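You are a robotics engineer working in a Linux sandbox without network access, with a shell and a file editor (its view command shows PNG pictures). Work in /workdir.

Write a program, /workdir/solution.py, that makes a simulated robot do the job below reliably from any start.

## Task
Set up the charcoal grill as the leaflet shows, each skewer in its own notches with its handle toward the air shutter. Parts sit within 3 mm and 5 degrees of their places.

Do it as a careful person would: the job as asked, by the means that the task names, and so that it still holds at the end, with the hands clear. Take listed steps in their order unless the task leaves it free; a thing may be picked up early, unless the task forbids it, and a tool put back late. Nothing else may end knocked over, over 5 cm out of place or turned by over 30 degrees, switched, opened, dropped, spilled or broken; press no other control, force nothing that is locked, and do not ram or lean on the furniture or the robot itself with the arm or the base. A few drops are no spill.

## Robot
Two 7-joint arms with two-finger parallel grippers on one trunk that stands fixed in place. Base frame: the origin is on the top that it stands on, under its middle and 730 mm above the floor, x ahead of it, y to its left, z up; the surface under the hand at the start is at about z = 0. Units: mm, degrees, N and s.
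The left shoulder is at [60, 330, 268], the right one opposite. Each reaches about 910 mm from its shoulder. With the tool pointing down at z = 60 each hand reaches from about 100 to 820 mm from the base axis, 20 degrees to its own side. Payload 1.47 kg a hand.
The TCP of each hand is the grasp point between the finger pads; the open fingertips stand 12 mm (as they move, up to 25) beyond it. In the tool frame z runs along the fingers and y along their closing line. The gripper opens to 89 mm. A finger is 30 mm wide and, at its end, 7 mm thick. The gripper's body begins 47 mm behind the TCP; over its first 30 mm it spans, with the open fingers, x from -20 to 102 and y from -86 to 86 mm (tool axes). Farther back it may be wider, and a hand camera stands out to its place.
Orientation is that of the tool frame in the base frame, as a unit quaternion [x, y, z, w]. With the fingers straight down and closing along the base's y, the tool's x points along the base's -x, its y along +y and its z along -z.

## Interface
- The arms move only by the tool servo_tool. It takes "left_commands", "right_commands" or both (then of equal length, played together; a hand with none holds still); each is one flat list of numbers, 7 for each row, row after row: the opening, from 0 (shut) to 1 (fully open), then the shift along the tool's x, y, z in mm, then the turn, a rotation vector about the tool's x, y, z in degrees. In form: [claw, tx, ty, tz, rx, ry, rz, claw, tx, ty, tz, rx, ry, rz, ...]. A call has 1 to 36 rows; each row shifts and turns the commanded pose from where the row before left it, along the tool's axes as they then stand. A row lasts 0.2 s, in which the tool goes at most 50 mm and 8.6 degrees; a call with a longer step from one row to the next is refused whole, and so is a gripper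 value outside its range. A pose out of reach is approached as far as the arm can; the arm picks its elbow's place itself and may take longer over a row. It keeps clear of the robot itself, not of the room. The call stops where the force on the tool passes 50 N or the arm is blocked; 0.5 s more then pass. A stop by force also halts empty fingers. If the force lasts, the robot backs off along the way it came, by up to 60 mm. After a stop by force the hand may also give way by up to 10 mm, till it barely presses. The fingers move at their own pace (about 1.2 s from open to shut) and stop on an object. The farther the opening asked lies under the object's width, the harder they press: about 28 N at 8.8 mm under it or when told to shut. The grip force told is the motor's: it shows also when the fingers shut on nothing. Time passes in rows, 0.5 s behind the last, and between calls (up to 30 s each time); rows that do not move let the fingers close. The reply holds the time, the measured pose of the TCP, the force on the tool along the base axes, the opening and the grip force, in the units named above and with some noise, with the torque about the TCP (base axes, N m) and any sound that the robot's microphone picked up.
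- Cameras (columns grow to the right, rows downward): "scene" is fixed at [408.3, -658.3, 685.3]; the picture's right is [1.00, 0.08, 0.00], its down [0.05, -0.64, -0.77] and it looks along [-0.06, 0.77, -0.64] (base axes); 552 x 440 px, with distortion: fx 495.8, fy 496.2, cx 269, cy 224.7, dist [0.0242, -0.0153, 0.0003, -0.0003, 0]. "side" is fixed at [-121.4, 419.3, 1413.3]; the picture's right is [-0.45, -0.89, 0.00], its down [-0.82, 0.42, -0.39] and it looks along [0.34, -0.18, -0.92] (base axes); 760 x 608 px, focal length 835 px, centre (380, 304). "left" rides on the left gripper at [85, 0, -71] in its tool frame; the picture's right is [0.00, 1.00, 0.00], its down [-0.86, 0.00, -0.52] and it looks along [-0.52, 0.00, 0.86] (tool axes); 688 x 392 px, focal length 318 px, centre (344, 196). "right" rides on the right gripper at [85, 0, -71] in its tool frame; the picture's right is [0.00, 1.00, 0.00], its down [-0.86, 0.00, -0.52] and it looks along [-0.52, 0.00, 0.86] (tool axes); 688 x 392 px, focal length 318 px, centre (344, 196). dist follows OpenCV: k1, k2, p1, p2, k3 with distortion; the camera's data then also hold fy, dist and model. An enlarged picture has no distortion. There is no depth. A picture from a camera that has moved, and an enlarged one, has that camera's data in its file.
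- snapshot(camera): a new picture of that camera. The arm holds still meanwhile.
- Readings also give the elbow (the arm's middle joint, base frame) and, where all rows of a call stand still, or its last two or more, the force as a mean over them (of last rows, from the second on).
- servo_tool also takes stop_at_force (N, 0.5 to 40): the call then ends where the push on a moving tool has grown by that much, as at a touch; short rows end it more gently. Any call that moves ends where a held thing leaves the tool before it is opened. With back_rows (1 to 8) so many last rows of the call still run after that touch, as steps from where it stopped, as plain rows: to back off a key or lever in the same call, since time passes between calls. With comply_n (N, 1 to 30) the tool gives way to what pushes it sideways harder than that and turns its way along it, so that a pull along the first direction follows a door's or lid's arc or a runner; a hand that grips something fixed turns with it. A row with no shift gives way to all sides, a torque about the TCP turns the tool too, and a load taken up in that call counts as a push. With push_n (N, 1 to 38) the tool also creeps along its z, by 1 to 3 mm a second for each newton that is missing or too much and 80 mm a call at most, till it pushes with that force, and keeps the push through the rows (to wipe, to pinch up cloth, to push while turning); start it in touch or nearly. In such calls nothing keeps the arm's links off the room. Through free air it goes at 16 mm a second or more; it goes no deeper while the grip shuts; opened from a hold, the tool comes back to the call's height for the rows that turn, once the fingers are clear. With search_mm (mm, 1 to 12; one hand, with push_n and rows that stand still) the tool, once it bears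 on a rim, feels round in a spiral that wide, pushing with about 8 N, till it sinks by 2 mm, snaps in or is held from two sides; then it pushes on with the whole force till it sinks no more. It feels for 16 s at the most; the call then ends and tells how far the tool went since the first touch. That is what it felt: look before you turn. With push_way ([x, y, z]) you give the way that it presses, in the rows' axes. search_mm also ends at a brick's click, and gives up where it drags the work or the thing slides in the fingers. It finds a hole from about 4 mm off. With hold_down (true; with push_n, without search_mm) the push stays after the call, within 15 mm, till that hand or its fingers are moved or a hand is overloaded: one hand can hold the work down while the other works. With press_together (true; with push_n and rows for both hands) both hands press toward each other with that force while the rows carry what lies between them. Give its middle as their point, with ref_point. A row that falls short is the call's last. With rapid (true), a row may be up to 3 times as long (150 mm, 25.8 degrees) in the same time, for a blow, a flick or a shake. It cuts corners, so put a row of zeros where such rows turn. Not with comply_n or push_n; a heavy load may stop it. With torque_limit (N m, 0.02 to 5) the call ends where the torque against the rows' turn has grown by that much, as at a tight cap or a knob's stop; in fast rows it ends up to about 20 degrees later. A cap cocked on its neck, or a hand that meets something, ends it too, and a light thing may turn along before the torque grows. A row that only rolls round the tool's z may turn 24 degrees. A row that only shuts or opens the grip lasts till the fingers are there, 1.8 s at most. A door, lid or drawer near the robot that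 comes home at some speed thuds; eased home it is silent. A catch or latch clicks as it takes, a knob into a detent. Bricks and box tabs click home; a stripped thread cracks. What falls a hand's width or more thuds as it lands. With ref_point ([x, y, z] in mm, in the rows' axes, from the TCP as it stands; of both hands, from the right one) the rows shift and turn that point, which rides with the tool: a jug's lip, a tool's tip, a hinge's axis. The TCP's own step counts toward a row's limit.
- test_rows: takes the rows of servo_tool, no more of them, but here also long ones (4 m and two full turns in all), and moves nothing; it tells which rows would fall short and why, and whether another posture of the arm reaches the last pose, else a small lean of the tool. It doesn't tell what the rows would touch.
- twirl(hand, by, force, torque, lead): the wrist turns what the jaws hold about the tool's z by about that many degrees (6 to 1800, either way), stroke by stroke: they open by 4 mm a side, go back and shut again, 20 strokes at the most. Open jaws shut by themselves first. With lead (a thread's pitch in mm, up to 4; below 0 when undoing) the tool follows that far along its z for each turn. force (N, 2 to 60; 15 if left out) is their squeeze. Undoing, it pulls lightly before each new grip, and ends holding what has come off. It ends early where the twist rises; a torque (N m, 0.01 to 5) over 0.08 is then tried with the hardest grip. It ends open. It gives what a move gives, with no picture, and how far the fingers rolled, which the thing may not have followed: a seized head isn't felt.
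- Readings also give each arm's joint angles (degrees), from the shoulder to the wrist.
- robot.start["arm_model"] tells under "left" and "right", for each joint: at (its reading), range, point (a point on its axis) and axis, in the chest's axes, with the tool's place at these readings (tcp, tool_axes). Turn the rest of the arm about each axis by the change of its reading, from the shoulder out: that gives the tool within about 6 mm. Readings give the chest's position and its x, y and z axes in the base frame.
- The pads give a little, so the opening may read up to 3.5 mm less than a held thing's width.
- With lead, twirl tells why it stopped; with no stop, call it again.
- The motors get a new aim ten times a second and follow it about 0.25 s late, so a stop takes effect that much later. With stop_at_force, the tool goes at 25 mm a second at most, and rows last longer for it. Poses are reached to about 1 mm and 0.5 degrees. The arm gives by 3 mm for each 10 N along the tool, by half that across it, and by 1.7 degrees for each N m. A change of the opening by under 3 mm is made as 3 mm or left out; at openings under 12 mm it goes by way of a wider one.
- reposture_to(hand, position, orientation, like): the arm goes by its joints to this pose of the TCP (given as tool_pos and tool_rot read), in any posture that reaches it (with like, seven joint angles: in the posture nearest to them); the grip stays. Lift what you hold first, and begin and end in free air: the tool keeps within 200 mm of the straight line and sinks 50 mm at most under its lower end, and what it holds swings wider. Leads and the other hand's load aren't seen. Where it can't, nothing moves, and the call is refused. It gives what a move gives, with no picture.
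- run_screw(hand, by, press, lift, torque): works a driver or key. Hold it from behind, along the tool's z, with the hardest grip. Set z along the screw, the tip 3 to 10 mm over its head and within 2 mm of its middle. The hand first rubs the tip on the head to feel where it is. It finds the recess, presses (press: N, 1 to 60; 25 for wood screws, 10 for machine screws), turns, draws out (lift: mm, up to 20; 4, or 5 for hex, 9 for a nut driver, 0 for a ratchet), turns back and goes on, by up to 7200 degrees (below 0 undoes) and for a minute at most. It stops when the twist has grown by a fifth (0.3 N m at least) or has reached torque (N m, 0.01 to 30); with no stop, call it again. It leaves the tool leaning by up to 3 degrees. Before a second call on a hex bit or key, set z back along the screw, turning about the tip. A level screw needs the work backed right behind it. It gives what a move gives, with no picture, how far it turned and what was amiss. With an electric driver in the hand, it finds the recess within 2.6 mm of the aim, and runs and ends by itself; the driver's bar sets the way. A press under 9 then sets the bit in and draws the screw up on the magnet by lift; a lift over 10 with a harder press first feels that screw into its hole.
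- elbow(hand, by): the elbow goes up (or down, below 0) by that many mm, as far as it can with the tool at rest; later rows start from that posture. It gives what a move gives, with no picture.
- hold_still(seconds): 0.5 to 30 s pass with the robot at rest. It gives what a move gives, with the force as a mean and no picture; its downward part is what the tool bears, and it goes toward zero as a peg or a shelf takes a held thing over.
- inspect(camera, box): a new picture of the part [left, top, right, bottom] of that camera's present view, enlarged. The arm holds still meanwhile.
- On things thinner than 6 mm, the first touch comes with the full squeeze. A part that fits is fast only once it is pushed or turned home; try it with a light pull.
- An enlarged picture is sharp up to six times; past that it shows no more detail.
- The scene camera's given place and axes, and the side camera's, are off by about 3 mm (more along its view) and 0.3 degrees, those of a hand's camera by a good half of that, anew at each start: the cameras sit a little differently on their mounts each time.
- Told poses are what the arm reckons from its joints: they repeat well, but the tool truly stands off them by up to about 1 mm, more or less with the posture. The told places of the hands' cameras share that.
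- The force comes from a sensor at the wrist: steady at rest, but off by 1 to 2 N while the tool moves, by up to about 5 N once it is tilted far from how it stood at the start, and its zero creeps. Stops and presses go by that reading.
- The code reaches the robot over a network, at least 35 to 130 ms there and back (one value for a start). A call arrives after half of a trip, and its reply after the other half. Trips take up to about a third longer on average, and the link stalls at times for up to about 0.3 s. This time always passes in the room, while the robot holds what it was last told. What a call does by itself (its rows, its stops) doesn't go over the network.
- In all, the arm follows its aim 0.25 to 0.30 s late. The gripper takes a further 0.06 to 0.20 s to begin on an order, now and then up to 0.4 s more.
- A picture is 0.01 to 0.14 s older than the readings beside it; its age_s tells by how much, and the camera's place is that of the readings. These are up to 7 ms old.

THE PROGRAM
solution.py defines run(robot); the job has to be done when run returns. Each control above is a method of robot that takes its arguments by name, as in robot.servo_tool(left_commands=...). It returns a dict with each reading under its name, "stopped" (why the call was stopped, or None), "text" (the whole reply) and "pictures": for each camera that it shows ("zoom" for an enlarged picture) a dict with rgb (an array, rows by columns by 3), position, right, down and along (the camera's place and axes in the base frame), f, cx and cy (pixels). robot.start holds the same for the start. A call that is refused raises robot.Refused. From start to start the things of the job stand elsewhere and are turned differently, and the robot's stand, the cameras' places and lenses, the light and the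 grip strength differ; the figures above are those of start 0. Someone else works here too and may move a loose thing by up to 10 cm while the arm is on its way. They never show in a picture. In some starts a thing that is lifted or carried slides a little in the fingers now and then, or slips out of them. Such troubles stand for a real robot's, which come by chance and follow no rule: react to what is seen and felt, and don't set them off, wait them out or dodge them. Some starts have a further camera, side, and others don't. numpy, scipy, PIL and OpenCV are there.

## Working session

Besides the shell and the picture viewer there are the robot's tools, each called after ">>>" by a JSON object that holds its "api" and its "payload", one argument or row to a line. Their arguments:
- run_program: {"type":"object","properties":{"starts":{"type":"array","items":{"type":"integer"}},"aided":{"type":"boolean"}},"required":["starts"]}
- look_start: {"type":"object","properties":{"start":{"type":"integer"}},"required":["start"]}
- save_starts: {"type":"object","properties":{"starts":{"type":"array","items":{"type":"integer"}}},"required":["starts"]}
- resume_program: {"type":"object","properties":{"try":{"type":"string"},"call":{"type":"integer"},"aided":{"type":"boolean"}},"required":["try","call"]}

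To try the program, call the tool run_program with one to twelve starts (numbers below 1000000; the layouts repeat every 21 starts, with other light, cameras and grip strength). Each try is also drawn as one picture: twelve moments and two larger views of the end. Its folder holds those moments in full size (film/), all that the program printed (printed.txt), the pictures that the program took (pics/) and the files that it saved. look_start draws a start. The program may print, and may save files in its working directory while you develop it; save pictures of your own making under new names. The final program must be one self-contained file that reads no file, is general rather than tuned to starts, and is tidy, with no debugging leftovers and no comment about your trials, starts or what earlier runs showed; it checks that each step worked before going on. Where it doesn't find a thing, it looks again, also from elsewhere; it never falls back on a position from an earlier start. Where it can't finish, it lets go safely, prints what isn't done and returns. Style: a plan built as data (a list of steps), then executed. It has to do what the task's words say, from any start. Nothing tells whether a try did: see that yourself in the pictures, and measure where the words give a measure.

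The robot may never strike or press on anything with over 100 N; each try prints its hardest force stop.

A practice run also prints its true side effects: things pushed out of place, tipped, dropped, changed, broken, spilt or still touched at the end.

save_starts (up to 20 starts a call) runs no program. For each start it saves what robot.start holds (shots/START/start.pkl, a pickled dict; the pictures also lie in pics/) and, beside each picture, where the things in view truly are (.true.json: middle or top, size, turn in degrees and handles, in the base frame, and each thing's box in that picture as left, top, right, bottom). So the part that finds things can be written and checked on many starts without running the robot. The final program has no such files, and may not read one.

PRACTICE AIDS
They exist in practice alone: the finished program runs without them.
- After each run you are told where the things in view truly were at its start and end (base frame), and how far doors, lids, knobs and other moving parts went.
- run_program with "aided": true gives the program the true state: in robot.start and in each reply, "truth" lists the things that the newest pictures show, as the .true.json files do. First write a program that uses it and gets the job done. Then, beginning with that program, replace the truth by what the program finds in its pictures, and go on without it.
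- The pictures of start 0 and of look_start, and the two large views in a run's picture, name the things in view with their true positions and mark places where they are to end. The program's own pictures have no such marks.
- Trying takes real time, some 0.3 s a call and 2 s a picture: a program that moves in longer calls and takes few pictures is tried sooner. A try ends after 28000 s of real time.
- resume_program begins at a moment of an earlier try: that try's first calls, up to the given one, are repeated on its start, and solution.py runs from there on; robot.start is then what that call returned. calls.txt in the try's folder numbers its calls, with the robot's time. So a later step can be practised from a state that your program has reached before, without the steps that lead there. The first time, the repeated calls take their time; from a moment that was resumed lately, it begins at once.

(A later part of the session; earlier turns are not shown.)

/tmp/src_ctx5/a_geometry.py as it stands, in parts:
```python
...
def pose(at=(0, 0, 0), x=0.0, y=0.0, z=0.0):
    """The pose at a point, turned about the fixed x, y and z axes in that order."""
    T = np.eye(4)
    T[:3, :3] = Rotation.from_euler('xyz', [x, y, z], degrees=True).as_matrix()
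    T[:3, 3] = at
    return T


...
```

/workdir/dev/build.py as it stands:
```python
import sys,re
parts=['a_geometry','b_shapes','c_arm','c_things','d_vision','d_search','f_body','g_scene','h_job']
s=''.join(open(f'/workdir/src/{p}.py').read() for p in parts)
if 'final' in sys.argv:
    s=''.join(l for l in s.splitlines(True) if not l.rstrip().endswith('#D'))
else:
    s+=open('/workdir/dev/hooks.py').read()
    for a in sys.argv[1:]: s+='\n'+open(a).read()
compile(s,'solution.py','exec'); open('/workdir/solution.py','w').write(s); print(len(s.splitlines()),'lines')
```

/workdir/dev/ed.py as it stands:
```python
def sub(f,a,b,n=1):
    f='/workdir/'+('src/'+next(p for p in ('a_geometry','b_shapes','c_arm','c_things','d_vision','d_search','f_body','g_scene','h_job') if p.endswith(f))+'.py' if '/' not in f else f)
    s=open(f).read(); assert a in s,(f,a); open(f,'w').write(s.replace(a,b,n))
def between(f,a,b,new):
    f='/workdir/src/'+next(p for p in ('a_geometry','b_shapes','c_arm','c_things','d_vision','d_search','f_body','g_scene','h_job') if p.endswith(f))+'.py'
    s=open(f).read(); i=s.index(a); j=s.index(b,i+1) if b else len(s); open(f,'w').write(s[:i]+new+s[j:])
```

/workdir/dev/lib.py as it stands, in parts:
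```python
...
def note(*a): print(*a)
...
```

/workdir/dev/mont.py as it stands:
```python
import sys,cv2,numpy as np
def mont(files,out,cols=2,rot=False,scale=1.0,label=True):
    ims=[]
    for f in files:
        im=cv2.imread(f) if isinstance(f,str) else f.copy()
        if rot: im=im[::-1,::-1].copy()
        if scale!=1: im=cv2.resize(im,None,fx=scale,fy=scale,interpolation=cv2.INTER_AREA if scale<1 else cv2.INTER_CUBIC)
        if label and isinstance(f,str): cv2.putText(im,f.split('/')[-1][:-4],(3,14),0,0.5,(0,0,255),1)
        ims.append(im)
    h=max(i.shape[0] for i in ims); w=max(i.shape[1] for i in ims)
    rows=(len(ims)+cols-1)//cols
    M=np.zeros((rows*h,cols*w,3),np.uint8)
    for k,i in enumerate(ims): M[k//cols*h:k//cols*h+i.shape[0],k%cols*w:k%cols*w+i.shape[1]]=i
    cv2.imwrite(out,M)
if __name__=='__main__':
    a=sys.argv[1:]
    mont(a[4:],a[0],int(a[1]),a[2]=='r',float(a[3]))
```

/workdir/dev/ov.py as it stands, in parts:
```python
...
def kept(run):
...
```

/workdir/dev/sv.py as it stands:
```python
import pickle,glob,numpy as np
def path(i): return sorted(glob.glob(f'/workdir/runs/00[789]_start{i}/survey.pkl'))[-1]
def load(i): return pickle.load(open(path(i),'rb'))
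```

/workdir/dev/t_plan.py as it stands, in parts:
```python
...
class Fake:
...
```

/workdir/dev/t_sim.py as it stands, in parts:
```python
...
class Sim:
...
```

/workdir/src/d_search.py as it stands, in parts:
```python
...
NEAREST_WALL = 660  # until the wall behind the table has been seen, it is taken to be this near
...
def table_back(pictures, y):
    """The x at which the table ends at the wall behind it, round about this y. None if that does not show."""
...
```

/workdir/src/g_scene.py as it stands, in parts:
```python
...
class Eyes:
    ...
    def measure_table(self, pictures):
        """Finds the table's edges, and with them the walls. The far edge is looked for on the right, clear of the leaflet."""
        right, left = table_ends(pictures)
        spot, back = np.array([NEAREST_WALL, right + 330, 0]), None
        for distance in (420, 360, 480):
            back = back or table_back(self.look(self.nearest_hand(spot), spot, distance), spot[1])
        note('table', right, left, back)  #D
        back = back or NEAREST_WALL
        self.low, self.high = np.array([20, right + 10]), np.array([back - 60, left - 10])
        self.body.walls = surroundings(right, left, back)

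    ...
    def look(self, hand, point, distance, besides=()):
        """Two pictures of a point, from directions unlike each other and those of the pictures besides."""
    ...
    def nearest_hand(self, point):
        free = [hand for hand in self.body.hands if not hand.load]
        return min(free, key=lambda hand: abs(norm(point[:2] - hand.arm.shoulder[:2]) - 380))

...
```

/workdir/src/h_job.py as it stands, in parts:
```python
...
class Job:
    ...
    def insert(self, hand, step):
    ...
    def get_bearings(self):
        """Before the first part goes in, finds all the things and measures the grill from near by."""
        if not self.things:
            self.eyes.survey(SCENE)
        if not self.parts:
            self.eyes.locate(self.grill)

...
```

```bash
cd /workdir; tail -n 25 runs/048_start104/log.txt; cat src/d_vision.py
```

```text
[50 82s] Traceback (most recent call last):
  File "solution.py", line 2058, in run
    job.carry_out(PLAN)
    ~~~~~~~~~~~~~^^^^^^
  File "solution.py", line 2045, in carry_out
    self.get_bearings()
    ~~~~~~~~~~~~~~~~~^^
  File "solution.py", line 2035, in get_bearings
    self.eyes.survey(SCENE)
    ~~~~~~~~~~~~~~~~^^^^^^^
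  File "solution.py", line 1405, in survey
    self.measure_table(pictures)
    ~~~~~~~~~~~~~~~~~~^^^^^^^^^^
  File "solution.py", line 1392, in measure_table
    back = back or table_back(self.look(self.nearest_hand(spot), spot, distance), spot[1])
                   ~~~~~~~~~~^^^^^^^^^^^^^^^^^^^^^^^^^^^^^^^^^^^^^^^^^^^^^^^^^^^^^^^^^^^^^
  File "solution.py", line 1090, in table_back
    drops = ((shares[:-6] - shares[6:]) * (np.minimum(shown[:-6], shown[6:]) > 0.5)).sum(1)
              ~~~~~~^^^^^
TypeError: 'float' object is not subscriptable

[50 82s] cpu 1.48


# ---------------------------------------------------------------- pictures

class Picture:
    """A hand camera's picture, with the tool's pose and what of the gripper is in the way."""

    def __init__(self, shot, tool, opening, mount):
        rgb = shot['rgb'].astype(np.float32)
        self.tool, self.mount = tool, mount
        self.novelty = self.smoothness = np.ones(rgb.shape[:2], np.float32)     # in each pixel, how much an edge and coal count
        self.fingers = finger_boxes(opening) + [0, 0, 0, 2, 2, 2, 0]
        self.f, self.centre = shot['f'], np.array([shot['cx'], shot['cy']]) - 0.5
        self.size = np.array(rgb.shape[1::-1])
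        tone = cv2.GaussianBlur(np.sqrt(255 * rgb), (0, 0), 0.7)
        self.tone = 2 * tone - tone.mean(-1, keepdims=True)
        logs = np.log(cv2.GaussianBlur(rgb, (0, 0), 0.7) + 4)
        self.colour = np.dstack([logs.mean(-1), logs[..., 0] - logs[..., 1], logs[..., 1] - logs[..., 2]])

    def balance(self, table):
        """Makes the colours relative to the table's, whose brightness follows the camera's exposure."""
        self.colour -= table
        some = self.colour[::4, ::4].reshape(-1, 3)
        some = some[(np.abs(some) < [0.6, 0.035, 0.035]).all(1), 0]
        self.colour[..., 0] -= np.percentile(np.r_[some, np.zeros(500)], 60)

    @property
    def pose(self):
        return self.tool @ self.mount

    def pixels(self, points):
        """Where points of the base frame fall in the picture, and how far ahead of the camera they are."""
        local = apply(inv(self.pose), points)
        depth = np.maximum(local[..., 2], 1)
        return local[..., :2] / depth[..., None] * self.f + self.centre, depth

    def on_level(self, pixels, z):
        """The x and y at which the sight lines through the pixels reach a height."""
        rays = np.c_[(pixels - self.centre) / self.f, np.ones(len(pixels))] @ self.pose[:3, :3].T
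        return self.pose[:2, 3] + rays[:, :2] * (z - self.pose[2, 3]) / np.minimum(rays[:, 2:], -0.01)

    @cached_property
    def edge_pixels(self):
        """The pixels on edges, with the edges' directions and strengths."""
        dx, dy = (cv2.Sobel(self.tone, -1, *order) / 4 for order in ((1, 0), (0, 1)))
        xx, yy, xy = ((a * b).sum(-1) for a, b in ((dx, dx), (dy, dy), (dx, dy)))
        slope, turn = np.sqrt(xx + yy), np.arctan2(2 * xy, xx - yy) / 2
        pixels, normals = np.dstack(np.meshgrid(*map(np.arange, self.size))), np.dstack([np.cos(turn), np.sin(turn)])
        crest = (slope > 8) & (slope >= sample(slope, pixels + normals)) & (slope > sample(slope, pixels - normals))
        return pixels[crest], normals[crest][:, ::-1] * [1, -1], (slope[crest] - 5) / (slope[crest] + 15)

    def shows(self, points, kinds):
        """How well the points have the palette's colours."""
        pixels, depth = self.pixels(points)
        return likeness(sample(self.colour, pixels), kinds) * np.where((kinds == COAL) & (depth < 450), sample(self.smoothness, pixels), 1)

    def without(self, things):
        """A copy in which the edges of the things count little.

        A fallen stick lies along the ribs of the grate, so it is told from that by being smooth instead."""
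        rest, blank = copy.copy(self), np.ones(self.novelty.shape, np.uint8)
        for thing in things:
            if thing.kind is GRATE and thing.seated:
                fine, coarse = (cv2.GaussianBlur(self.colour[..., 0], (0, 0), width) for width in (0.8, 2.2))
                rest.smoothness = 1 / (1 + (cv2.erode(cv2.medianBlur(np.abs(fine - coarse), 5), None) / 0.04) ** 4)
            else:
                points, _, shows = thing.kind.shape.outline(apply(inv(thing.pose), self.pose[:3, 3]))
                points = apply(thing.pose, points[shows])
                columns, rows = np.rint(self.pixels(points[self.sees(points)])[0]).astype(int).T
                blank[rows, columns] = 0
        rest.novelty = np.clip(cv2.distanceTransform(blank, cv2.DIST_L2, 3) / 2 - 0.5, 0.3, 1)
        return rest

    def overlooks(self, point):
        """Whether a point is in the picture, near and seen steeply enough for judging what is there."""
        sight = self.pose[:3, 3] - point
        return self.sees(point[None])[0] and norm(sight) < 650 and sight[2] > 0.7 * norm(sight)

    def sees(self, points, screens=()):
        """Which of the points are in the picture, hidden neither by the fingers nor by the screens (poses and boxes)."""
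        pixels, depth = self.pixels(points)
        seen = (depth > 25) & (pixels > 3).all(1) & (pixels < self.size - 4).all(1)
        for T, boxes in [(self.tool, self.fingers), *screens]:
            back = inv(T)
            seen[seen] = ~hidden_by(boxes, apply(back, points[seen]), apply(back, self.pose[:3, 3]))
        return seen


def sample(image, pixels):
    pixels = pixels.astype(np.float32)
    return cv2.remap(image, pixels[..., 0], pixels[..., 1], cv2.INTER_LINEAR, borderMode=cv2.BORDER_REPLICATE)


class Traces:
    """What a picture shows across each visible edge sample of a shape, up to reach mm to either side."""

    def __init__(self, picture, shape, T, screens, reach, most=2000, across=None):
        eye = picture.pose[:3, 3]
        points, sides, shows = shape.outline(apply(inv(T), eye))
        points, sides, along = apply(T, points), sides @ T[:3, :3].T, shape.edges[:, 3:6] @ T[:3, :3].T
        shows &= np.abs((unit(points - eye) * along).sum(1)) < 0.97
        if across is not None:
            shows &= np.abs(along @ across) < 0.8
        shows[shows] = picture.sees(points[shows], screens)
        self.index = np.flatnonzero(shows)[::1 + shows.sum() // most]
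        self.points, self.sides = points[self.index], sides[self.index]
        self.slack = 0.05 * shape.edges[self.index, 12]         # rounded outlines are less exact
        if len(self.index) == 0:
            return
        pixels = picture.pixels(self.points)[0]
        tangents = unit(picture.pixels(self.points + 0.1 * along[self.index])[0] - pixels)
        normals = tangents[:, ::-1] * [1, -1]
        gain = ((picture.pixels(self.points + 0.1 * self.sides)[0] - pixels) * normals).sum(1) * 10
        normals *= np.sign(gain)[:, None]
        self.pixels, self.normals, self.step = pixels, normals, 0.5 / np.abs(gain)      # mm per half pixel
        self.half = int(reach / np.median(self.step)) + 4
        steps = np.arange(-self.half - 3, self.half + 4) / 2
        lines = pixels[:, None] + steps[:, None] * normals[:, None]
        back, middle, ahead = (sample(picture.tone, lines + shift * tangents[:, None]) for shift in (-1.5, 0, 1.5))
        tone, drift = (back + middle + ahead) / 3, (ahead - back) / 3
        slope, slant = norm(tone[:, 4:] - tone[:, :-4], axis=-1), norm(drift[:, 4:] + drift[:, 2:-2] + drift[:, :-4], axis=-1)
        before, here, after = slope[:, :-2], slope[:, 1:-1], slope[:, 2:]
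        inside = likeness(sample(picture.colour, lines[:, :-6]), shape.colours[self.index, None])
        square = np.sqrt(np.maximum(here ** 2 - 0.8 * slant[:, 1:-1] ** 2, 0))      # an edge that runs another way does not count
        strength = np.maximum(square - 3, 0) / (here + 10) * (0.3 + 0.7 * inside) * sample(picture.novelty, lines[:, 3:-3])
        self.peaks = np.where((here >= before) & (here > after), strength, 0)
        fine = (before - after) / (2 * np.minimum(before - 2 * here + after, -1e-6))
        self.offsets = (np.arange(-self.half, self.half + 1) + np.clip(fine, -0.5, 0.5)) * self.step[:, None]

    def rates(self, about):
        """How far each sample moves outward, in mm, for each mm and degree that the shape moves in the frame about."""
        sides = self.sides @ about[:3, :3]
        return np.c_[sides, np.radians(np.cross(apply(inv(about), self.points), sides))]

    def support(self, shifts, tolerance):
        """For each column of shifts (mm), the sum of the edge strengths found that near to the samples."""
        ramp = np.arange(self.peaks.shape[1]) * (self.step / (tolerance + 3 * self.step))[:, None]
        field = np.maximum(np.maximum.accumulate(self.peaks + ramp, 1) - ramp,
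                           np.maximum.accumulate((self.peaks - ramp)[:, ::-1], 1)[:, ::-1] + ramp)
        columns = np.clip(shifts / self.step[:, None] + (self.half + 0.5), 0, 2 * self.half).astype(int)
        return np.take_along_axis(field, columns, 1).sum(0)

    def nearest(self, tolerance):
        """For each sample, how far out the best edge near it lies, how strong that is, and its weight in a fit."""
        width = (tolerance + self.slack + 2 * self.step)[:, None]
        votes = self.peaks / (1 + (self.offsets / width) ** 2) ** 2
        rows, best = np.arange(len(votes)), votes.argmax(1)
        return self.offsets[rows, best], votes[rows, best], votes[rows, best] / (1 + (4 * self.step) ** 2)


def fit(shape, T, pictures, spread, screens=(), about=None):
    """Moves a shape from T onto its edges in the pictures. spread holds the likely error in the frame about.

    Returns the pose, the strength of its edges all round (0 to 1) and how many edge samples were in view."""
    about = pose(T[:3, 3]) if about is None else about
    spread, moved, random = np.array(spread, float), np.zeros(6), np.random.default_rng(0)
    levers = np.median(norm(np.cross(apply(inv(about) @ T, shape.edges[:, :3])[:, None], np.eye(3)), axis=-1), 0)
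    doubt = max(*spread[:3], *np.radians(spread[3:]) * levers)

    def placed():
        return about @ nudge(moved) @ inv(about) @ T

    def traces(reach, most):
        found = [Traces(p, shape, placed(), screens, reach, most) for p in pictures]
        return [t for t in found if len(t.index)]

    for scale in (1.0, 0.3) if doubt > 2.5 else (1.0,):
        found = traces(3 * doubt * scale, 60 + 400 // len(pictures))
        count, best = sum(len(t.index) for t in found), np.zeros(6)
        for share in (scale, scale / 2, scale / 4) if count else ():
            tries = best + np.vstack([np.zeros(6), random.normal(size=(700, 6)) * spread * share])
            score = sum(t.support(t.rates(about) @ tries.T, doubt * share) for t in found) / count
            best = tries[np.argmax(score - 0.003 * (((moved + tries) / spread) ** 2).sum(1))]
        moved += best
    for tolerance in (1.0, 0.6, 0.4, 0.4):
        found = traces(2.0, 2000)
        if not found:
            return T, 0.0, 0
        rates = np.vstack([t.rates(about) for t in found])
        errors, votes, weights = np.hstack([t.nearest(tolerance) for t in found])
        normal = rates.T @ (weights[:, None] * rates) + np.diag(spread ** -2)
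        moved += np.linalg.solve(normal, rates.T @ (weights * errors) - moved / spread ** 2)
    sectors = shape.sectors[np.concatenate([t.index for t in found])]
    counts = np.bincount(sectors)
    strengths = np.bincount(sectors, votes) / np.maximum(counts, 1)
    return placed(), math.exp(np.average(np.log(strengths + 0.02), weights=counts / (counts + 8))), len(votes)


def slid(shape, T, pictures, screens, reach):
    """Slides a shape lengthwise, by up to reach mm, to where the edges across it fit best."""
    way = T[:3, np.ptp(shape.points, axis=0).argmax()]
    shifts = np.arange(-reach, reach + 0.1, 0.5)
    found = [Traces(p, shape, T, screens, reach, across=way) for p in pictures]
    score = sum(t.support(np.outer(t.sides @ way, shifts), 0.7) for t in found if len(t.index)) + 1e-3
    return pose(way * shifts[np.argmax(score * (1 - 0.1 * np.abs(shifts) / reach))]) @ T


def colour_match(shape, T, pictures, screens):
    """How well the shape's faces have their colours in the pictures (0 to 1), and the most of them that one shows.

    Those that look up count most, as the others lie in shade or mirror the table."""
    points, weights = apply(T, shape.faces), 0.2 + shape.facing(apply(inv(T), T[:3, 3] + 2000 * Z))
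    total, weight, most = 0, 0.2, 0
    for picture in pictures:
        facing = shape.facing(apply(inv(T), picture.pose[:3, 3]))
        seen = np.flatnonzero(facing)[picture.sees(points[facing], screens)]
        if len(seen):
            total += weights[seen] @ picture.shows(points[None, seen], shape.face_colours[seen])[0]
            weight += weights[seen].sum()
            most = max(most, len(seen) / facing.sum())
    return total / weight, most
```

```bash
cd /workdir; cat src/c_arm.py; cat dev/t_back.py; cat dev/t_sim.py
```

```text
# ---------------------------------------------------------------- the robot's body

DOWN = pose(y=180)
CAMERA = frame([85, 0, -71], [0, 1, 0], [-.856, 0, -.517], [-.517, 0, .856])
FULL_OPENING = 88.8
FOLDED = ((-30, 130), (-50, 140), (-10, 110), (-40, 110))       # shoulder and elbow angles that hold the hand high
PARKED = ((105, 30, 55), (120, 25, 70), (105, 0, 85), (100, -25, 115), (50, -25, 115), (35, -30, 120))    # outward turn first
EFFORT = np.array([1, 1.5, 1, 1.5, 0.7, 0.7, 0.4])              # how much a degree of each joint counts
TABLE = (np.eye(4), np.array([box(2000, 2000, (-200, 0))]))
GRIPPER = np.array([box((-60, 110), 88, (-150, 25))])           # all the room that a hand takes, in tool axes
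TRUNK = (np.eye(4), np.array([box((-120, 55), 55, (0, 125)), box((-300, 30), 30, (0, 1200))]))


def fingertip(opening):
    """How far the fingertips stand beyond the TCP; they swing on 55 mm links."""
    return math.sqrt(55 ** 2 - (opening / 2 - 8.9) ** 2) - 30


def finger_boxes(opening):
    half, tip = opening / 2, fingertip(opening)
    return np.array(mirrored(box(15.5, (half, half + 7), (tip - 41, tip)), 'y')
                    + mirrored(box(12, (half, half + 14), (tip - 41, tip - 11)), 'y')
                    + mirrored(box(14, (max(half - 8, 3), half + 24), (-47, tip - 41)), 'y'))


def finger_shape():
    """The edges of the open fingers, in tool axes."""
    rows = []
    for side in (Y, -Y):
        for start, end, normals in (((15.5, 51.8, 2), (15.5, 51.8, 8), (X, side)), ((15.5, 46.8, 9.45), (15.5, 49.9, 9.45), (X, Z)),
                                    ((-11, 44.4, 9.85), (11, 44.4, 9.85), (-side, Z)), ((7, 59.1, -19), (7, 59.1, -3), (X, side)),
                                    ((-14.15, 44.4, -22), (-14.15, 44.4, 6), (-side, -X))):
            rows.append(edge(start * (X + side + Z), end * (X + side + Z), normals, spacing=0.8))
    return Shape(('rubber', [box(2, 2, 2)], *rows))


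@lru_cache(None)
def hand_points(opening):
    """Points over the gripper, in tool axes, with the room that each one needs."""
    elbow = 52 + 0.4 * opening
    body = mirrored(box(7, (40, elbow), (-80, -36 - 0.28 * opening)), 'y') + [
        box(27, 53, (-100, -46)), box(38, 53, (-150, -100)), box((-58, -30), 24, (-123, -84))]
    camera = apply(CAMERA, surface_points([box(15, 15, (-29, 0))], 15))
    fingers, rest = surface_points(finger_boxes(opening), 11), np.vstack([surface_points(body, 24), camera])
    return np.vstack([fingers, rest]), np.r_[np.zeros(len(fingers)), np.full(len(rest), 5.0)]


class Arm:
    """Kinematics of one arm, for many postures at once."""

    def __init__(self, model, chest):
        self.reading = np.array(model['at'])
        self.low, self.high = np.array(model['range']).T
        self.points, self.axes = np.array(model['point']) + chest, unit(model['axis'])
        self.tool = frame(np.array(model['tcp']) + chest, *model['tool_axes'])
        self.shoulder, self.sense = self.points[0], np.sign(self.axes[0, 2])
        self.column = (pose(self.shoulder * [1, 1, 0]), np.array([box(64, 48, (0, 330)), box(48, 64, (0, 330))]))

    def forward(self, joints):
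        """The tool's poses, and a point and the direction of every joint's axis."""
        turns = np.radians(np.atleast_2d(joints) - self.reading)[..., None, None]
        T = np.tile(np.eye(4), (len(turns), 1, 1))
        points, axes = [], []
        for i, (point, axis) in enumerate(zip(self.points, self.axes)):
            K, R = np.cross(np.eye(3), axis), T[:, :3, :3].copy()
            points.append(R @ point + T[:, :3, 3])
            axes.append(R @ axis)
            T[:, :3, :3] = R @ (np.eye(3) + np.sin(turns[:, i]) * K + (1 - np.cos(turns[:, i])) * (K @ K))
            T[:, :3, 3] = points[-1] - T[:, :3, :3] @ point
        return T @ self.tool, np.stack(points, 1), np.stack(axes, 1)

    def solve(self, goals, near=None):
        """Joint angles for the goals, with the elbow up, and the strain of each posture (inf: out of reach)."""
        goals = np.reshape(goals, (-1, 4, 4))
        if near is None:
            wrist = goals[:, :3, 3] - 247 * goals[:, :3, 2] - self.shoulder
            q = np.tile([0., -20, 0, 120, 0, 80, 0], (len(goals), 1))
            q[:, 0] = self.sense * np.degrees(np.arctan2(wrist[:, 1], wrist[:, 0]))
            D = np.swapaxes(self.forward(q)[0][:, :3, :3], 1, 2) @ goals[:, :3, :3]
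            q[:, 6] = self.sense * np.degrees(np.arctan2(D[:, 1, 0] - D[:, 0, 1], D[:, 0, 0] + D[:, 1, 1]))
        else:
            q = np.array(np.broadcast_to(near, (len(goals), 7)))
        for i in range(30):
            T, points, axes = self.forward(q)
            turn = Rotation.from_matrix(goals[:, :3, :3] @ np.swapaxes(T[:, :3, :3], 1, 2)).as_rotvec()
            error = np.hstack([goals[:, :3, 3] - T[:, :3, 3], 250 * turn])[..., None]
            Jt = np.radians(np.concatenate([np.cross(axes, T[:, None, :3, 3] - points), 250 * axes], 2))
            J = np.swapaxes(Jt, 1, 2)
            inverse = Jt @ inv(J @ Jt + 0.03 * np.eye(6))
            wish = (-q * [0, 0, 0.6, 0, 0, 0, 0] + 2 * (np.clip(q, self.low + 8, self.high - 8) - q) * [1, 1, 1, 1, 1, 1, 0])
            wish = wish[..., None] * (i < 25)
            step = (inverse @ (error - J @ wish) + wish)[..., 0]
            q += step / np.maximum(1, np.abs(step).max(1, keepdims=True) / 25)
            q[:, :6] = np.clip(q[:, :6], self.low[:6], self.high[:6])
        if near is None:
            q[:, 6] = (q[:, 6] + 180) % 360 - 180
        spare = np.minimum(q - self.low, self.high - q)
        strain = ((np.maximum([30, 20, 30, 12, 30, 30, 35] - spare, 0) / [20, 12, 20, 8, 20, 20, 20]) ** 2).sum(1)
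        strain += (np.maximum(50 - q[:, 3], 0) / 15) ** 2 + (np.maximum(25 - q[:, 5], 0) / 20) ** 2
        strain += (q[:, 2] / 60) ** 2 + (q[:, 4] / 90) ** 2
        reached = (norm(error[..., 0], axis=1) < 0.5) & (spare.min(1) > 1.5) & (spare[:, 6] > 10) & (q[:, 3] > 30)
        return q, np.where(reached, strain, np.inf)

    def link_spheres(self, joints):
        """The tool's poses, and balls that cover the arm from the upper arm to the gripper."""
        T, points, axes = self.forward(joints)
        shoulder, elbow, wrist = points[:, 1], points[:, 3], points[:, 5]
        forearm = axes[:, 4] * np.sign(((wrist - elbow) * axes[:, 4]).sum(1, keepdims=True))
        balls = [((shoulder + elbow) / 2, 100), (elbow, 110)]
        balls += [(wrist - back * forearm, radius) for back, radius in ((0, 75), (70, 80), (140, 85), (210, 75), (280, 80))]
        balls += [(T[:, :3, 3] - back * T[:, :3, 2], 52) for back in (170, 215, 260)]
        return T, np.stack([b[0] for b in balls], 1), np.array([b[1] for b in balls], float)


def view(eye, target, toward):
    """The tool's pose that looks from eye at target, with the fingers on the side of the heading toward."""
    along = unit(np.subtract(target, eye))
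    right = unit(np.cross(pose(z=toward)[:3, 0], along))
    return frame(eye, right, np.cross(along, right), along) @ inv(CAMERA)
from lib import *
for i in map(int,sys.argv[1:]):
    d=pickle.load(open(f'shots/{i}/start.pkl','rb')); ps=[]
    for h in ('left','right'):
        T=frame(d[h+'_tool_pos'],*Rotation.from_quat(d[h+'_tool_rot']).as_matrix().T)
        p=Picture(d['pictures'][h],T,88.8,CAMERA); p.balance(table_colour([p])); ps.append(p)
    print(i,table_back(ps,-120),end='; ')
"""kinematic dry run with perfect sight: t_sim.py LAYOUT[:SEED] ... (a seed scatters the loose parts and the grill anew)"""
from t_plan import *
import lib
class Sim:
    class Refused(Exception): pass
    def __init__(s,job): s.job=job; s.start=job.body.robot.start; s.q={h.name:h.joints.copy() for h in job.body.hands}; s.w={h.name:88.8 for h in job.body.hands}; s.T={h.name:h.tool for h in job.body.hands}; s.n=0; s.worst=[99,99,99]
    def reply(s):
        r={'stopped':None}; s.n+=1
        for n in s.q: r.update({n+'_tool_pos':s.T[n][:3,3],n+'_tool_rot':Rotation.from_matrix(s.T[n][:3,:3]).as_quat(),n+'_joint angles':s.q[n],n+'_grip_width':s.w[n],n+'_grip_force':20,n+'_ft_force':[0,0,0],n+'_moment':[0,0,0]})
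        return r
    def hold_still(s,seconds): return s.reply()
    def reposture_to(s,hand,position,orientation,like):
        s.q[hand]=np.array(like); s.T[hand]=frame(position,*Rotation.from_quat(orientation).as_matrix().T); return s.reply()
    def servo_tool(s,**k):
        h=next(h for h in s.job.body.hands if h.name+'_commands' in k); n=h.name; rows=np.reshape(k[n+'_commands'],(-1,7)); T=s.T[n]
        for r in rows: T=T@nudge(r[1:])
        q,st=h.arm.solve(T,s.q[n])
        if st[0]<np.inf: s.q[n]=q[0]; s.T[n]=T
        s.w[n]=max(rows[-1,0]*88.8,s.width if rows[-1,0]<.26 else 0) if not h.load else h.grasp.width
        return s.reply()
class Pic:
    def __init__(s,h): s.pose=h.tool@CAMERA
def scatter(job,seed):
    rng=np.random.default_rng(seed); lo,hi=job.eyes.low,job.eyes.high
    for t in [job.grill]+[t for t in job.things if t.kind.grasps]:
        if t is not job.grill and rng.random()<.4 and not (seed>=100 and t.kind.spills): continue
        for _ in range(500):
            if t is job.grill and seed>=100: break
            if t is job.grill: T=pose([*rng.uniform(-60,60,2),0])@t.pose@pose(z=rng.uniform(-8,8))
            else: T=pose([rng.uniform(130,660),rng.uniform(max(lo[1]+100,-600),min(hi[1]-100,620)),0],z=rng.uniform(0,360))@t.kind.sides[-1 if seed>=100 else 0]
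            ob=solids(o for o in job.things if o is not t)+[TRUNK]+[h.arm.column for h in job.body.hands]
            if clearance(ob,apply(T,t.kind.shape.points)[None])[0]>20 and (t is job.grill or T[0,3]<job.things[1].pose[0,3] or abs(T[1,3]-job.things[1].pose[1,3])>260): t.pose=T; break
def dry(a):
    i,*seed=map(int,a.split(':')); job=setup(i); sim=Sim(job); job.body.robot=sim; e=job.eyes; out=[]; t0=time.time()
    if seed: scatter(job,seed[0])
    lib.note=lambda *a: out.append(a); lib.print=lambda *a: out.append(('T',a[0]))
    e.picture=Pic; e.aligned=lambda p,t:p; e.review=lambda p:None; e.check=lambda t,p,d=2:(t.pose,.3 if p else 0,1); e.seek=lambda t,p,w,l=0:(.3*bool(p),t.pose); job.see_load=lambda h,p:None; job.astray=lambda s,p,m:False; lib.measure=lambda s,T,*a:(T,.3,1)
    take=job.take
    def tk(h,t,g): sim.width=g.width; take(h,t,g)
    job.take=tk; sim.width=0
    e.overview=lambda h:[]; e.sightings=lambda *a:[]
    job.carry_out(PLAN)
    ms=[(o[1].round().tolist(),round(o[2]),round(o[4],1)) for o in out if o[0]=='meeting']
    st=[f'{b[1][:4]}' for b,o in zip(out,out[1:]) if o[0]=='stage']; tr=Counter(o[1] for o in out if o[0]=='T')
    sys.stdout.write(f'{a} done {len(job.parts)} calls {sim.n} staged {st} {dict(tr)} {[m[2] for m in ms]} {time.time()-t0:.0f}s\n'); sys.stdout.flush(); return job
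if __name__=='__main__':
    for a in sys.argv[1:]: dry(a)
```

```bash
cd /workdir; cat dev/lib.py dev/t_plan.py | head -90; grep -c . runs/048_start104/calls.txt; grep reposture runs/048_start104/replies.txt | tail -n 3 | cut -c1-400; ls runs/048_start104 runs/048_start104/pics
```

```text
import sys,os; sys.path.insert(0,'/workdir/dev')
for _f in ('a_geometry','b_shapes','c_arm','c_things','d_vision','d_search','f_body','g_scene','h_job'):
    _p=os.environ.get('SRC','/workdir/src')+f'/{_f}.py'
    if os.path.exists(_p): exec(compile(open(_p).read(),_p,'exec'))
import sv,pickle,time
from mont import mont
np.set_printoptions(precision=2,suppress=True,linewidth=200)
DEBUG=None
def note(*a): print(*a)
def trace(*a): pass
def landed(*a): pass
def keep(*a): pass
def report(t,s): print('seen',t.name,t.pose[:3,3],round(heading(t.pose[:,0]),1),round(s,2))
def pictures(d,mounts=None,tags=None):
    out=[]
    for h in ('left','right'):
        ps=[]
        for e in d['log']:
            if e['hand']==h and (tags is None or e['tag'] in tags or e['tag']=='overview'):
                p=Picture(e['shot'],e['tool'],e['opening'],mounts[h] if mounts else CAMERA); p.tag=e['tag']; p.hand=h; p.rgb=e['shot']['rgb']; p.truth=e['truth'] or []; p.opening=e['opening']; ps.append(p)
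        t=table_colour([p for p in ps if p.tag=='overview'])
        for p in ps: p.balance(t)
        out+=[p for p in ps if tags is None or p.tag in tags]
    return out
def overlay(p,items,zoom=1,screens=(),crop=None,fingers=True):
    im=(255*(p.rgb[:,:,::-1]/255.)**.7).astype(np.uint8)
    if zoom!=1: im=cv2.resize(im,None,fx=zoom,fy=zoom,interpolation=cv2.INTER_CUBIC)
    allp=[]
    for shape,T in items:
        t=Traces(p,shape,T,screens,2)
        if not len(t.index): continue
        e,v,w=t.nearest(.4); P=(t.pixels+.5)*zoom-.5; allp.append(P)
        for a,n,vv in zip(P,t.normals,v):
            tt=n[::-1]*[1,-1]*1.2*zoom**.5; cv2.line(im,tuple(((a-tt)*16).astype(int)),tuple(((a+tt)*16).astype(int)),(0,255,0) if vv>.2 else (0,0,255),1,cv2.LINE_AA,4)
    if crop and allp:
        c=(np.vstack(allp).min(0)+np.vstack(allp).max(0))/2; w,h=crop
        x=int(np.clip(c[0]-w/2,0,max(0,im.shape[1]-w))); y=int(np.clip(c[1]-h/2,0,max(0,im.shape[0]-h))); im=im[y:y+h,x:x+w]
    return im
def geofit(make,par,free,groups,rounds,sig,fingers=True,prior=3.):
    """groups: [T, pictures, screens]; each group's pose is free within sig (base axes about its origin). Schur per group."""
    par0=dict(par); T0=[g[0].copy() for g in groups]; mv=[np.zeros(6) for g in groups]; sig=np.array(sig,float)
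    for tol in rounds:
        S=make(par); D=[]
        for k in free:
            for h in (.01,-.01,.001,-.001):
                s=make({**par,k:par[k]+h})
                if s.edges.shape==S.edges.shape and np.abs(s.edges-S.edges).max()<.2: break
            else: s=S; print('stuck',k)
            D.append((s.edges-S.edges)/h)
        n=len(free); H=np.eye(n)/prior**2; b=-np.array([par[k]-par0[k] for k in free])/prior**2; keep=[]; Q=[]
        for gi,(T,pics,scr) in enumerate(groups):
            Hg=np.zeros((n+6,n+6)); bg=np.zeros(n+6); about=pose(T0[gi][:3,3]) if len(sig)==6 else T0[gi]
            for p in pics:
                t=Traces(p,S,T,scr,max(2,2*tol))
                if not len(t.index): continue
                e,v,w=t.nearest(tol); sl=t.sides@T[:3,:3]; E=S.edges[t.index]; Pl=apply(inv(T),t.points)
                o=(unit(Pl-E[:,:3])*sl).sum(1)
                J=np.c_[np.array([(d[t.index,:3]*sl).sum(1)+d[t.index,12]*o for d in D]).reshape(n,len(e)).T,t.rates(about)]
                Hg+=J.T@(w[:,None]*J); bg+=J.T@(w*e); Q.append(v.mean())
            A=inv(Hg[n:,n:]+np.diag(sig[:6]**-2.)); r=bg[n:]-mv[gi]/sig[:6]**2; B=Hg[:n,n:]
            H+=Hg[:n,:n]-B@A@B.T; b+=bg[:n]-B@A@r; keep.append((A,B,r,about))
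        x=np.linalg.solve(H,b) if n else np.zeros(0)
        for k,d in zip(free,x): par[k]+=d
        for gi,(A,B,r,about) in enumerate(keep):
            mv[gi]+=A@(r-B.T@x); groups[gi][0]=about@nudge(mv[gi])@inv(about)@T0[gi]
    if n: print(' '.join(f'{k}={par[k]:.2f}({s:.2f})' for k,s in zip(free,np.sqrt(np.diag(inv(H))))))
    print('quality',np.mean(Q).round(3),'moved mean',np.mean(mv,0),'sd',np.std(mv,0))
from t_find import *
class Fake:
    class Refused(Exception): pass
    def __init__(s,d): s.start=d['start']
KN=pickle.load(open('dev/known.pkl','rb'))
def setup(i):
    job=Job(Fake(sv.load(i))); job.things+=[Thing(n,dict(ORDER)[n],T) for n,T in KN[i]]
    left=488 if i==16 else 790; job.eyes.low,job.eyes.high=np.array([20,left-1290]),np.array([730,left])
    job.body.walls=surroundings(left-1300,left); job.body.keep_off=[LOW_AIR]
    return job
def why(job,th,T):
    b=job.body
    for h in b.hands:
        rows=[]
        for k,g in enumerate(th.kind.grasps):
            q,st=h.arm.solve(T@g.tool); o=b.other(h)
            if st[0]==np.inf: continue
            obs={'table':[TABLE],'trunk':[TRUNK],'col':[h.arm.column,o.arm.column],'wall':b.walls,**{t.name:solids([t]) for t in job.things if t is not th}}
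            P,r=hand_points(round(g.opening)); _,B,s=h.arm.link_spheres(q)
            f={n:clearance(ob,apply((T@g.tool)[None],P),r)[0] for n,ob in obs.items()}; l={n:clearance(ob,B,s)[0] for n,ob in obs.items() if n!='col'}
            ff,ll,_=b.gaps(h,q,g.opening,b.parking(o),[th])
            rows.append((-min(ff[0],ll[0]),h.name,k,st.round(1),ff.round(),ll.round(),{n:round(float(v)) for n,v in f.items() if v<2},{n:round(float(v)) for n,v in l.items() if v<0}))
        for r in sorted(rows,key=lambda r:r[0])[:2]: print('    ',*r[1:])
50
44 reposture_to {'hand': 'right'} clock: 71.9 | left_tool_pos: [279.8, 591.6, 386.4] | left_tool_rot: [-0.658, 0.753, -0.001, -0.001] | left_ft_force: [-0.1, 0.0, -0.1] | left_moment: [-0.01, -0.02, 0.0] | left_grip_width: 88.7 | left_grip_force: 0.0 | left_joint angles: [-46.4, -25.0, -2.6, 114.9, -1.0, 90.2, -146.5] | left_elbow: [5.9, 276.9, 556.1] | right_tool_pos: [276.2, -560.3, 415.0] | rig
47 reposture_to {'hand': 'right'} clock: 76.8 | left_tool_pos: [279.8, 591.7, 386.4] | left_tool_rot: [-0.658, 0.753, -0.001, -0.001] | left_ft_force: [-0.2, -0.2, -0.2] | left_moment: [0.03, -0.03, 0.0] | left_grip_width: 88.7 | left_grip_force: 0.1 | left_joint angles: [-46.4, -24.9, -2.6, 114.9, -1.0, 90.2, -146.5] | left_elbow: [5.9, 276.9, 556.1] | right_tool_pos: [360.0, -345.4, 403.6] | rig
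48 reposture_to {'hand': 'right'} clock: 80.4 | left_tool_pos: [279.8, 591.6, 386.4] | left_tool_rot: [-0.658, 0.753, -0.001, -0.001] | left_ft_force: [-0.4, -0.2, -0.3] | left_moment: [0.03, -0.06, 0.0] | left_grip_width: 88.7 | left_grip_force: 0.0 | left_joint angles: [-46.4, -24.9, -2.6, 114.9, -1.0, 90.2, -146.5] | left_elbow: [5.9, 276.9, 556.1] | right_tool_pos: [285.7, -130.0, 415.6] | rig
runs/048_start104:
calls.txt
film
film.png
kept.pkl
log.txt
pics
printed.txt
replies.txt
solution.py

runs/048_start104/pics:
000_left.json
000_left.png
000_right.json
000_right.png
000_scene.json
000_scene.png
000_side.json
000_side.png
011_left.json
011_left.png
016_left.json
016_left.png
021_left.json
021_left.png
026_left.json
026_left.png
031_left.json
031_left.png
043_right.json
043_right.png
048_right.json
048_right.png
052_right.json
052_right.png
057_right.json
057_right.png
062_right.json
062_right.png
```

```bash
cd /workdir; cat > dev/t_far.py <<'EOF'
from t_sim import *
for i,right in ((0,-510),(16,-812),(7,-560),(9,-470)):
    job=Job(Fake(sv.load(i))); sim=Sim(job); job.body.robot=sim; e=job.eyes; e.picture=Pic
    for d in (420,480,520,560,600):
        spot=np.array([NEAREST_WALL,right+330,0]); h=e.nearest_hand(spot)
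        ps=e.look(h,spot,d)
        print(i,d,h.name,[(p.pose[:3,3].round(),p.pose[:3,2].round(2)) for p in ps])
EOF
dev/py dev/t_far.py; python3 - <<'EOF'
import pickle
for r in (104,105,112,114):
    f=open(f'/workdir/runs/048_start{r}/kept.pkl','rb'); n=0
    try:
        while 1: d=pickle.load(f); n+=1
    except Exception as e: print(r,n,type(e))
EOF
```

```text
0 420 right []
0 480 right [(array([422., -42., 393.]), array([ 0.56, -0.32, -0.76])), (array([ 422., -318.,  393.]), array([ 0.56,  0.32, -0.76]))]
0 520 right [(array([402., -31., 426.]), array([ 0.56, -0.32, -0.76])), (array([ 402., -329.,  426.]), array([ 0.56,  0.32, -0.76]))]
0 560 right [(array([ 382., -341.,  459.]), array([ 0.56,  0.32, -0.76])), (array([382., -19., 459.]), array([ 0.56, -0.32, -0.76]))]
0 600 right [(array([362.,  -8., 491.]), array([ 0.56, -0.32, -0.76])), (array([ 488., -478.,  491.]), array([ 0.32,  0.56, -0.76]))]
16 420 right []
16 480 right [(array([ 422., -620.,  393.]), array([ 0.56,  0.32, -0.76])), (array([ 422., -344.,  393.]), array([ 0.56, -0.32, -0.76]))]
16 520 right [(array([ 402., -333.,  426.]), array([ 0.56, -0.32, -0.76])), (array([ 402., -631.,  426.]), array([ 0.56,  0.32, -0.76]))]
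16 560 right [(array([ 382., -643.,  459.]), array([ 0.56,  0.32, -0.76])), (array([ 499., -204.,  459.]), array([ 0.32, -0.56, -0.76]))]
16 600 right [(array([ 488., -184.,  491.]), array([ 0.32, -0.56, -0.76])), (array([ 362., -654.,  491.]), array([ 0.56,  0.32, -0.76]))]
7 420 right []
7 480 right [(array([422., -92., 393.]), array([ 0.56, -0.32, -0.76])), (array([ 422., -368.,  393.]), array([ 0.56,  0.32, -0.76]))]
7 520 right [(array([ 402., -379.,  426.]), array([ 0.56,  0.32, -0.76])), (array([402., -81., 426.]), array([ 0.56, -0.32, -0.76]))]
7 560 right [(array([382., -69., 459.]), array([ 0.56, -0.32, -0.76])), (array([ 499., -508.,  459.]), array([ 0.32,  0.56, -0.76]))]
7 600 right [(array([ 488., -528.,  491.]), array([ 0.32,  0.56, -0.76])), (array([362., -58., 491.]), array([ 0.56, -0.32, -0.76]))]
9 420 right []
9 480 right [(array([422.,  -2., 393.]), array([ 0.56, -0.32, -0.76])), (array([ 422., -278.,  393.]), array([ 0.56,  0.32, -0.76]))]
9 520 right [(array([402.,   9., 426.]), array([ 0.56, -0.32, -0.76])), (array([ 402., -289.,  426.]), array([ 0.56,  0.32, -0.76]))]
9 560 right [(array([ 499., -418.,  459.]), array([ 0.32,  0.56, -0.76])), (array([382.,  21., 459.]), array([ 0.56, -0.32, -0.76]))]
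9 600 right [(array([362.,  32., 491.]), array([ 0.56, -0.32, -0.76])), (array([ 488., -438.,  491.]), array([ 0.32,  0.56, -0.76]))]
104 10 <class 'EOFError'>
105 10 <class 'EOFError'>
112 10 <class 'EOFError'>
114 10 <class 'EOFError'>
```

```bash
cd /workdir; cat > /tmp/e1.py <<'EOF'
import sys; sys.path.insert(0,'/workdir/dev')
from ed import *
between('scene', "        spot, back = np.array([NEAREST_WALL", "        self.low, self.high = np.array([20, right", """        spot = np.array([NEAREST_WALL, right + 330, 0])
        for distance in (500, 560, 470):
            pictures = self.look(self.nearest_hand(spot), spot, distance)
            if back := pictures and table_back(pictures, spot[1]):
                break
        note('table', right, left, back)  #D
        back = back or NEAREST_WALL
""")
sub('vision', "60 + 400 // len(pictures))", "60 + 400 // max(len(pictures), 1))")
EOF
python3 /tmp/e1.py; cat > dev/only_survey.py <<'EOF'
def _run(robot):
    job = Job(robot); job.get_bearings(); print('table', job.eyes.low, job.eyes.high)
EOF
python3 dev/build.py dev/only_survey.py
```

```text
2096 lines
```

>>> {"api": "run_program", "payload": {
  "starts": [7,9,16,20],
  "aided": true
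}}

```text
start 7: the program ran to its end; ended at 140 s after 68 calls; force stops 0; side effects: none; picture: runs/049_start7/film.png
truly, at the start (base frame, mm): clay table grill middle [244.0, 192.0, 62.0], turned -99.0 degrees; iron fire grate middle [146.0, 518.0, 16.0], turned 63.0 degrees; air shutter middle [502.0, 17.0, 4.0], turned -158.0 degrees; notched rail middle [334.0, 515.0, 20.0], turned -81.0 degrees; charcoal stick middle [449.0, -132.0, 13.0], turned 28.0 degrees; notched rail middle [382.0, 522.0, 20.0], turned -81.0 degrees; charcoal stick middle [490.0, -54.0, 13.0], turned -164.0 degrees; chicken skewer middle [229.0, -85.0, 21.0], turned -79.0 degrees; pepper skewer middle [191.0, -219.0, 21.0], turned 91.0 degrees; meatball skewer middle [465.0, 162.0, 13.0], turned -74.0 degrees; shutter stand middle [395.0, -35.0, 20.0], turned -90.0 degrees; skewer plate middle [232.0, -158.0, 5.0], turned -93.0 degrees
truly, at the end (base frame, mm): clay table grill middle [244.0, 192.0, 62.0], turned -99.0 degrees; iron fire grate middle [146.0, 518.0, 16.0], turned 63.0 degrees; air shutter middle [502.0, 17.0, 4.0], turned -158.0 degrees; notched rail middle [334.0, 515.0, 20.0], turned -81.0 degrees; charcoal stick middle [449.0, -132.0, 13.0], turned 28.0 degrees; notched rail middle [382.0, 522.0, 20.0], turned -81.0 degrees; charcoal stick middle [490.0, -54.0, 13.0], turned -164.0 degrees; chicken skewer middle [229.0, -85.0, 21.0], turned -79.0 degrees; pepper skewer middle [191.0, -219.0, 21.0], turned 91.0 degrees; meatball skewer middle [465.0, 162.0, 13.0], turned -74.0 degrees; shutter stand middle [395.0, -35.0, 20.0], turned -90.0 degrees; skewer plate middle [232.0, -158.0, 5.0], turned -93.0 degrees
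table [  20. -454.] [654. 826.]

start 9: the program ran to its end; ended at 406 s after 170 calls; force stops 0; side effects: none; picture: runs/049_start9/film.png
truly, at the start (base frame, mm): clay table grill middle [281.0, 180.0, 62.0], turned -1.0 degrees; iron fire grate middle [210.0, 492.0, 16.0], turned 92.0 degrees; air shutter middle [145.0, 26.0, 4.0], turned 44.0 degrees; notched rail middle [339.0, 423.0, 20.0], turned -79.0 degrees; charcoal stick middle [430.0, -325.0, 13.0], turned -56.0 degrees; notched rail middle [115.0, 541.0, 12.0], turned -90.0 degrees; charcoal stick middle [460.0, 45.0, 13.0], turned 29.0 degrees; chicken skewer middle [288.0, -273.0, 21.0], turned -139.0 degrees; pepper skewer middle [587.0, -39.0, 13.0], turned 78.0 degrees; meatball skewer middle [208.0, -134.0, 21.0], turned -73.0 degrees; shutter stand middle [395.0, -85.0, 20.0], turned -90.0 degrees; skewer plate middle [241.0, -194.0, 5.0], turned -73.0 degrees; leaflet middle [583.0, 304.0, 133.0], turned -91.0 degrees; rail holder middle [363.0, 428.0, 9.0], turned -79.0 degrees
truly, at the end (base frame, mm): clay table grill middle [281.0, 180.0, 62.0], turned -1.0 degrees; iron fire grate middle [210.0, 492.0, 16.0], turned 92.0 degrees; air shutter middle [145.0, 26.0, 4.0], turned 44.0 degrees; notched rail middle [339.0, 423.0, 20.0], turned -79.0 degrees; charcoal stick middle [430.0, -325.0, 13.0], turned -56.0 degrees; notched rail middle [115.0, 541.0, 12.0], turned -90.0 degrees; charcoal stick middle [460.0, 45.0, 13.0], turned 29.0 degrees; chicken skewer middle [288.0, -273.0, 21.0], turned -139.0 degrees; pepper skewer middle [587.0, -39.0, 13.0], turned 78.0 degrees; meatball skewer middle [208.0, -134.0, 21.0], turned -73.0 degrees; rail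 holder middle [363.0, 428.0, 9.0], turned -79.0 degrees; leaflet middle [583.0, 304.0, 133.0], turned -91.0 degrees; shutter stand middle [395.0, -85.0, 20.0], turned -90.0 degrees; skewer plate middle [241.0, -194.0, 5.0], turned -73.0 degrees
table [  20. -502.] [654. 778.]

start 16: the program ran to its end; ended at 156 s after 77 calls; force stops 0; side effects: none; picture: runs/049_start16/film.png
truly, at the start (base frame, mm): clay table grill middle [291.0, -177.0, 62.0], turned -95.0 degrees; iron fire grate middle [153.0, 145.0, 16.0], turned -15.0 degrees; air shutter middle [523.0, -198.0, 4.0], turned -53.0 degrees; notched rail middle [468.0, 27.0, 12.0], turned 88.0 degrees; charcoal stick middle [499.0, -523.0, 13.0], turned 139.0 degrees; notched rail middle [131.0, -160.0, 12.0], turned -84.0 degrees; charcoal stick middle [628.0, -302.0, 13.0], turned -98.0 degrees; chicken skewer middle [150.0, -447.0, 13.0], turned -97.0 degrees; pepper skewer middle [256.0, -586.0, 19.0], turned -136.0 degrees; meatball skewer middle [273.0, -370.0, 21.0], turned 90.0 degrees; leaflet middle [635.0, 84.0, 133.0], turned -92.0 degrees; rail holder middle [375.0, 150.0, 9.0], turned -90.0 degrees; shutter stand middle [445.0, -385.0, 20.0], turned -90.0 degrees
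truly, at the end (base frame, mm): clay table grill middle [291.0, -177.0, 62.0], turned -95.0 degrees; iron fire grate middle [153.0, 145.0, 16.0], turned -15.0 degrees; air shutter middle [523.0, -198.0, 4.0], turned -53.0 degrees; notched rail middle [468.0, 27.0, 12.0], turned 88.0 degrees; charcoal stick middle [499.0, -523.0, 13.0], turned 139.0 degrees; notched rail middle [131.0, -160.0, 12.0], turned -84.0 degrees; charcoal stick middle [628.0, -302.0, 13.0], turned -98.0 degrees; chicken skewer middle [150.0, -447.0, 13.0], turned -97.0 degrees; pepper skewer middle [256.0, -586.0, 19.0], turned -136.0 degrees; meatball skewer middle [273.0, -370.0, 21.0], turned 90.0 degrees; shutter stand middle [445.0, -385.0, 20.0], turned -90.0 degrees; skewer plate middle [295.0, -460.0, 5.0], turned -90.0 degrees; rail holder middle [375.0, 150.0, 9.0], turned -90.0 degrees
table [  20. -802.] [722. 478.]

start 20: the program ran to its end; ended at 145 s after 68 calls; force stops 0; side effects: none; picture: runs/049_start20/film.png
truly, at the start (base frame, mm): clay table grill middle [340.0, 152.0, 62.0], turned 89.0 degrees; iron fire grate middle [193.0, 498.0, 16.0], turned 98.0 degrees; air shutter middle [165.0, 203.0, 4.0], turned 168.0 degrees; notched rail middle [333.0, 448.0, 20.0], turned -88.0 degrees; charcoal stick middle [443.0, -340.0, 13.0], turned -78.0 degrees; notched rail middle [381.0, 450.0, 20.0], turned -88.0 degrees; charcoal stick middle [458.0, -195.0, 13.0], turned -98.0 degrees; chicken skewer middle [200.0, -164.0, 21.0], turned -102.0 degrees; pepper skewer middle [197.0, -320.0, 13.0], turned 28.0 degrees; meatball skewer middle [544.0, -142.0, 13.0], turned -173.0 degrees; skewer plate middle [265.0, -199.0, 5.0], turned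 -118.0 degrees; shutter stand middle [445.0, -85.0, 20.0], turned -90.0 degrees
truly, at the end (base frame, mm): clay table grill middle [340.0, 152.0, 62.0], turned 89.0 degrees; iron fire grate middle [193.0, 498.0, 16.0], turned 98.0 degrees; air shutter middle [165.0, 203.0, 4.0], turned 168.0 degrees; notched rail middle [333.0, 448.0, 20.0], turned -88.0 degrees; charcoal stick middle [443.0, -340.0, 13.0], turned -78.0 degrees; notched rail middle [381.0, 450.0, 20.0], turned -88.0 degrees; charcoal stick middle [458.0, -195.0, 13.0], turned -98.0 degrees; chicken skewer middle [200.0, -164.0, 21.0], turned -102.0 degrees; pepper skewer middle [197.0, -320.0, 13.0], turned 28.0 degrees; meatball skewer middle [544.0, -142.0, 13.0], turned -173.0 degrees; shutter stand middle [445.0, -85.0, 20.0], turned -90.0 degrees; rail holder middle [357.0, 449.0, 9.0], turned -88.0 degrees; skewer plate middle [265.0, -199.0, 5.0], turned -118.0 degrees; leaflet middle [594.0, 461.0, 133.0], turned -91.0 degrees
table [  20. -502.] [702. 778.]
```

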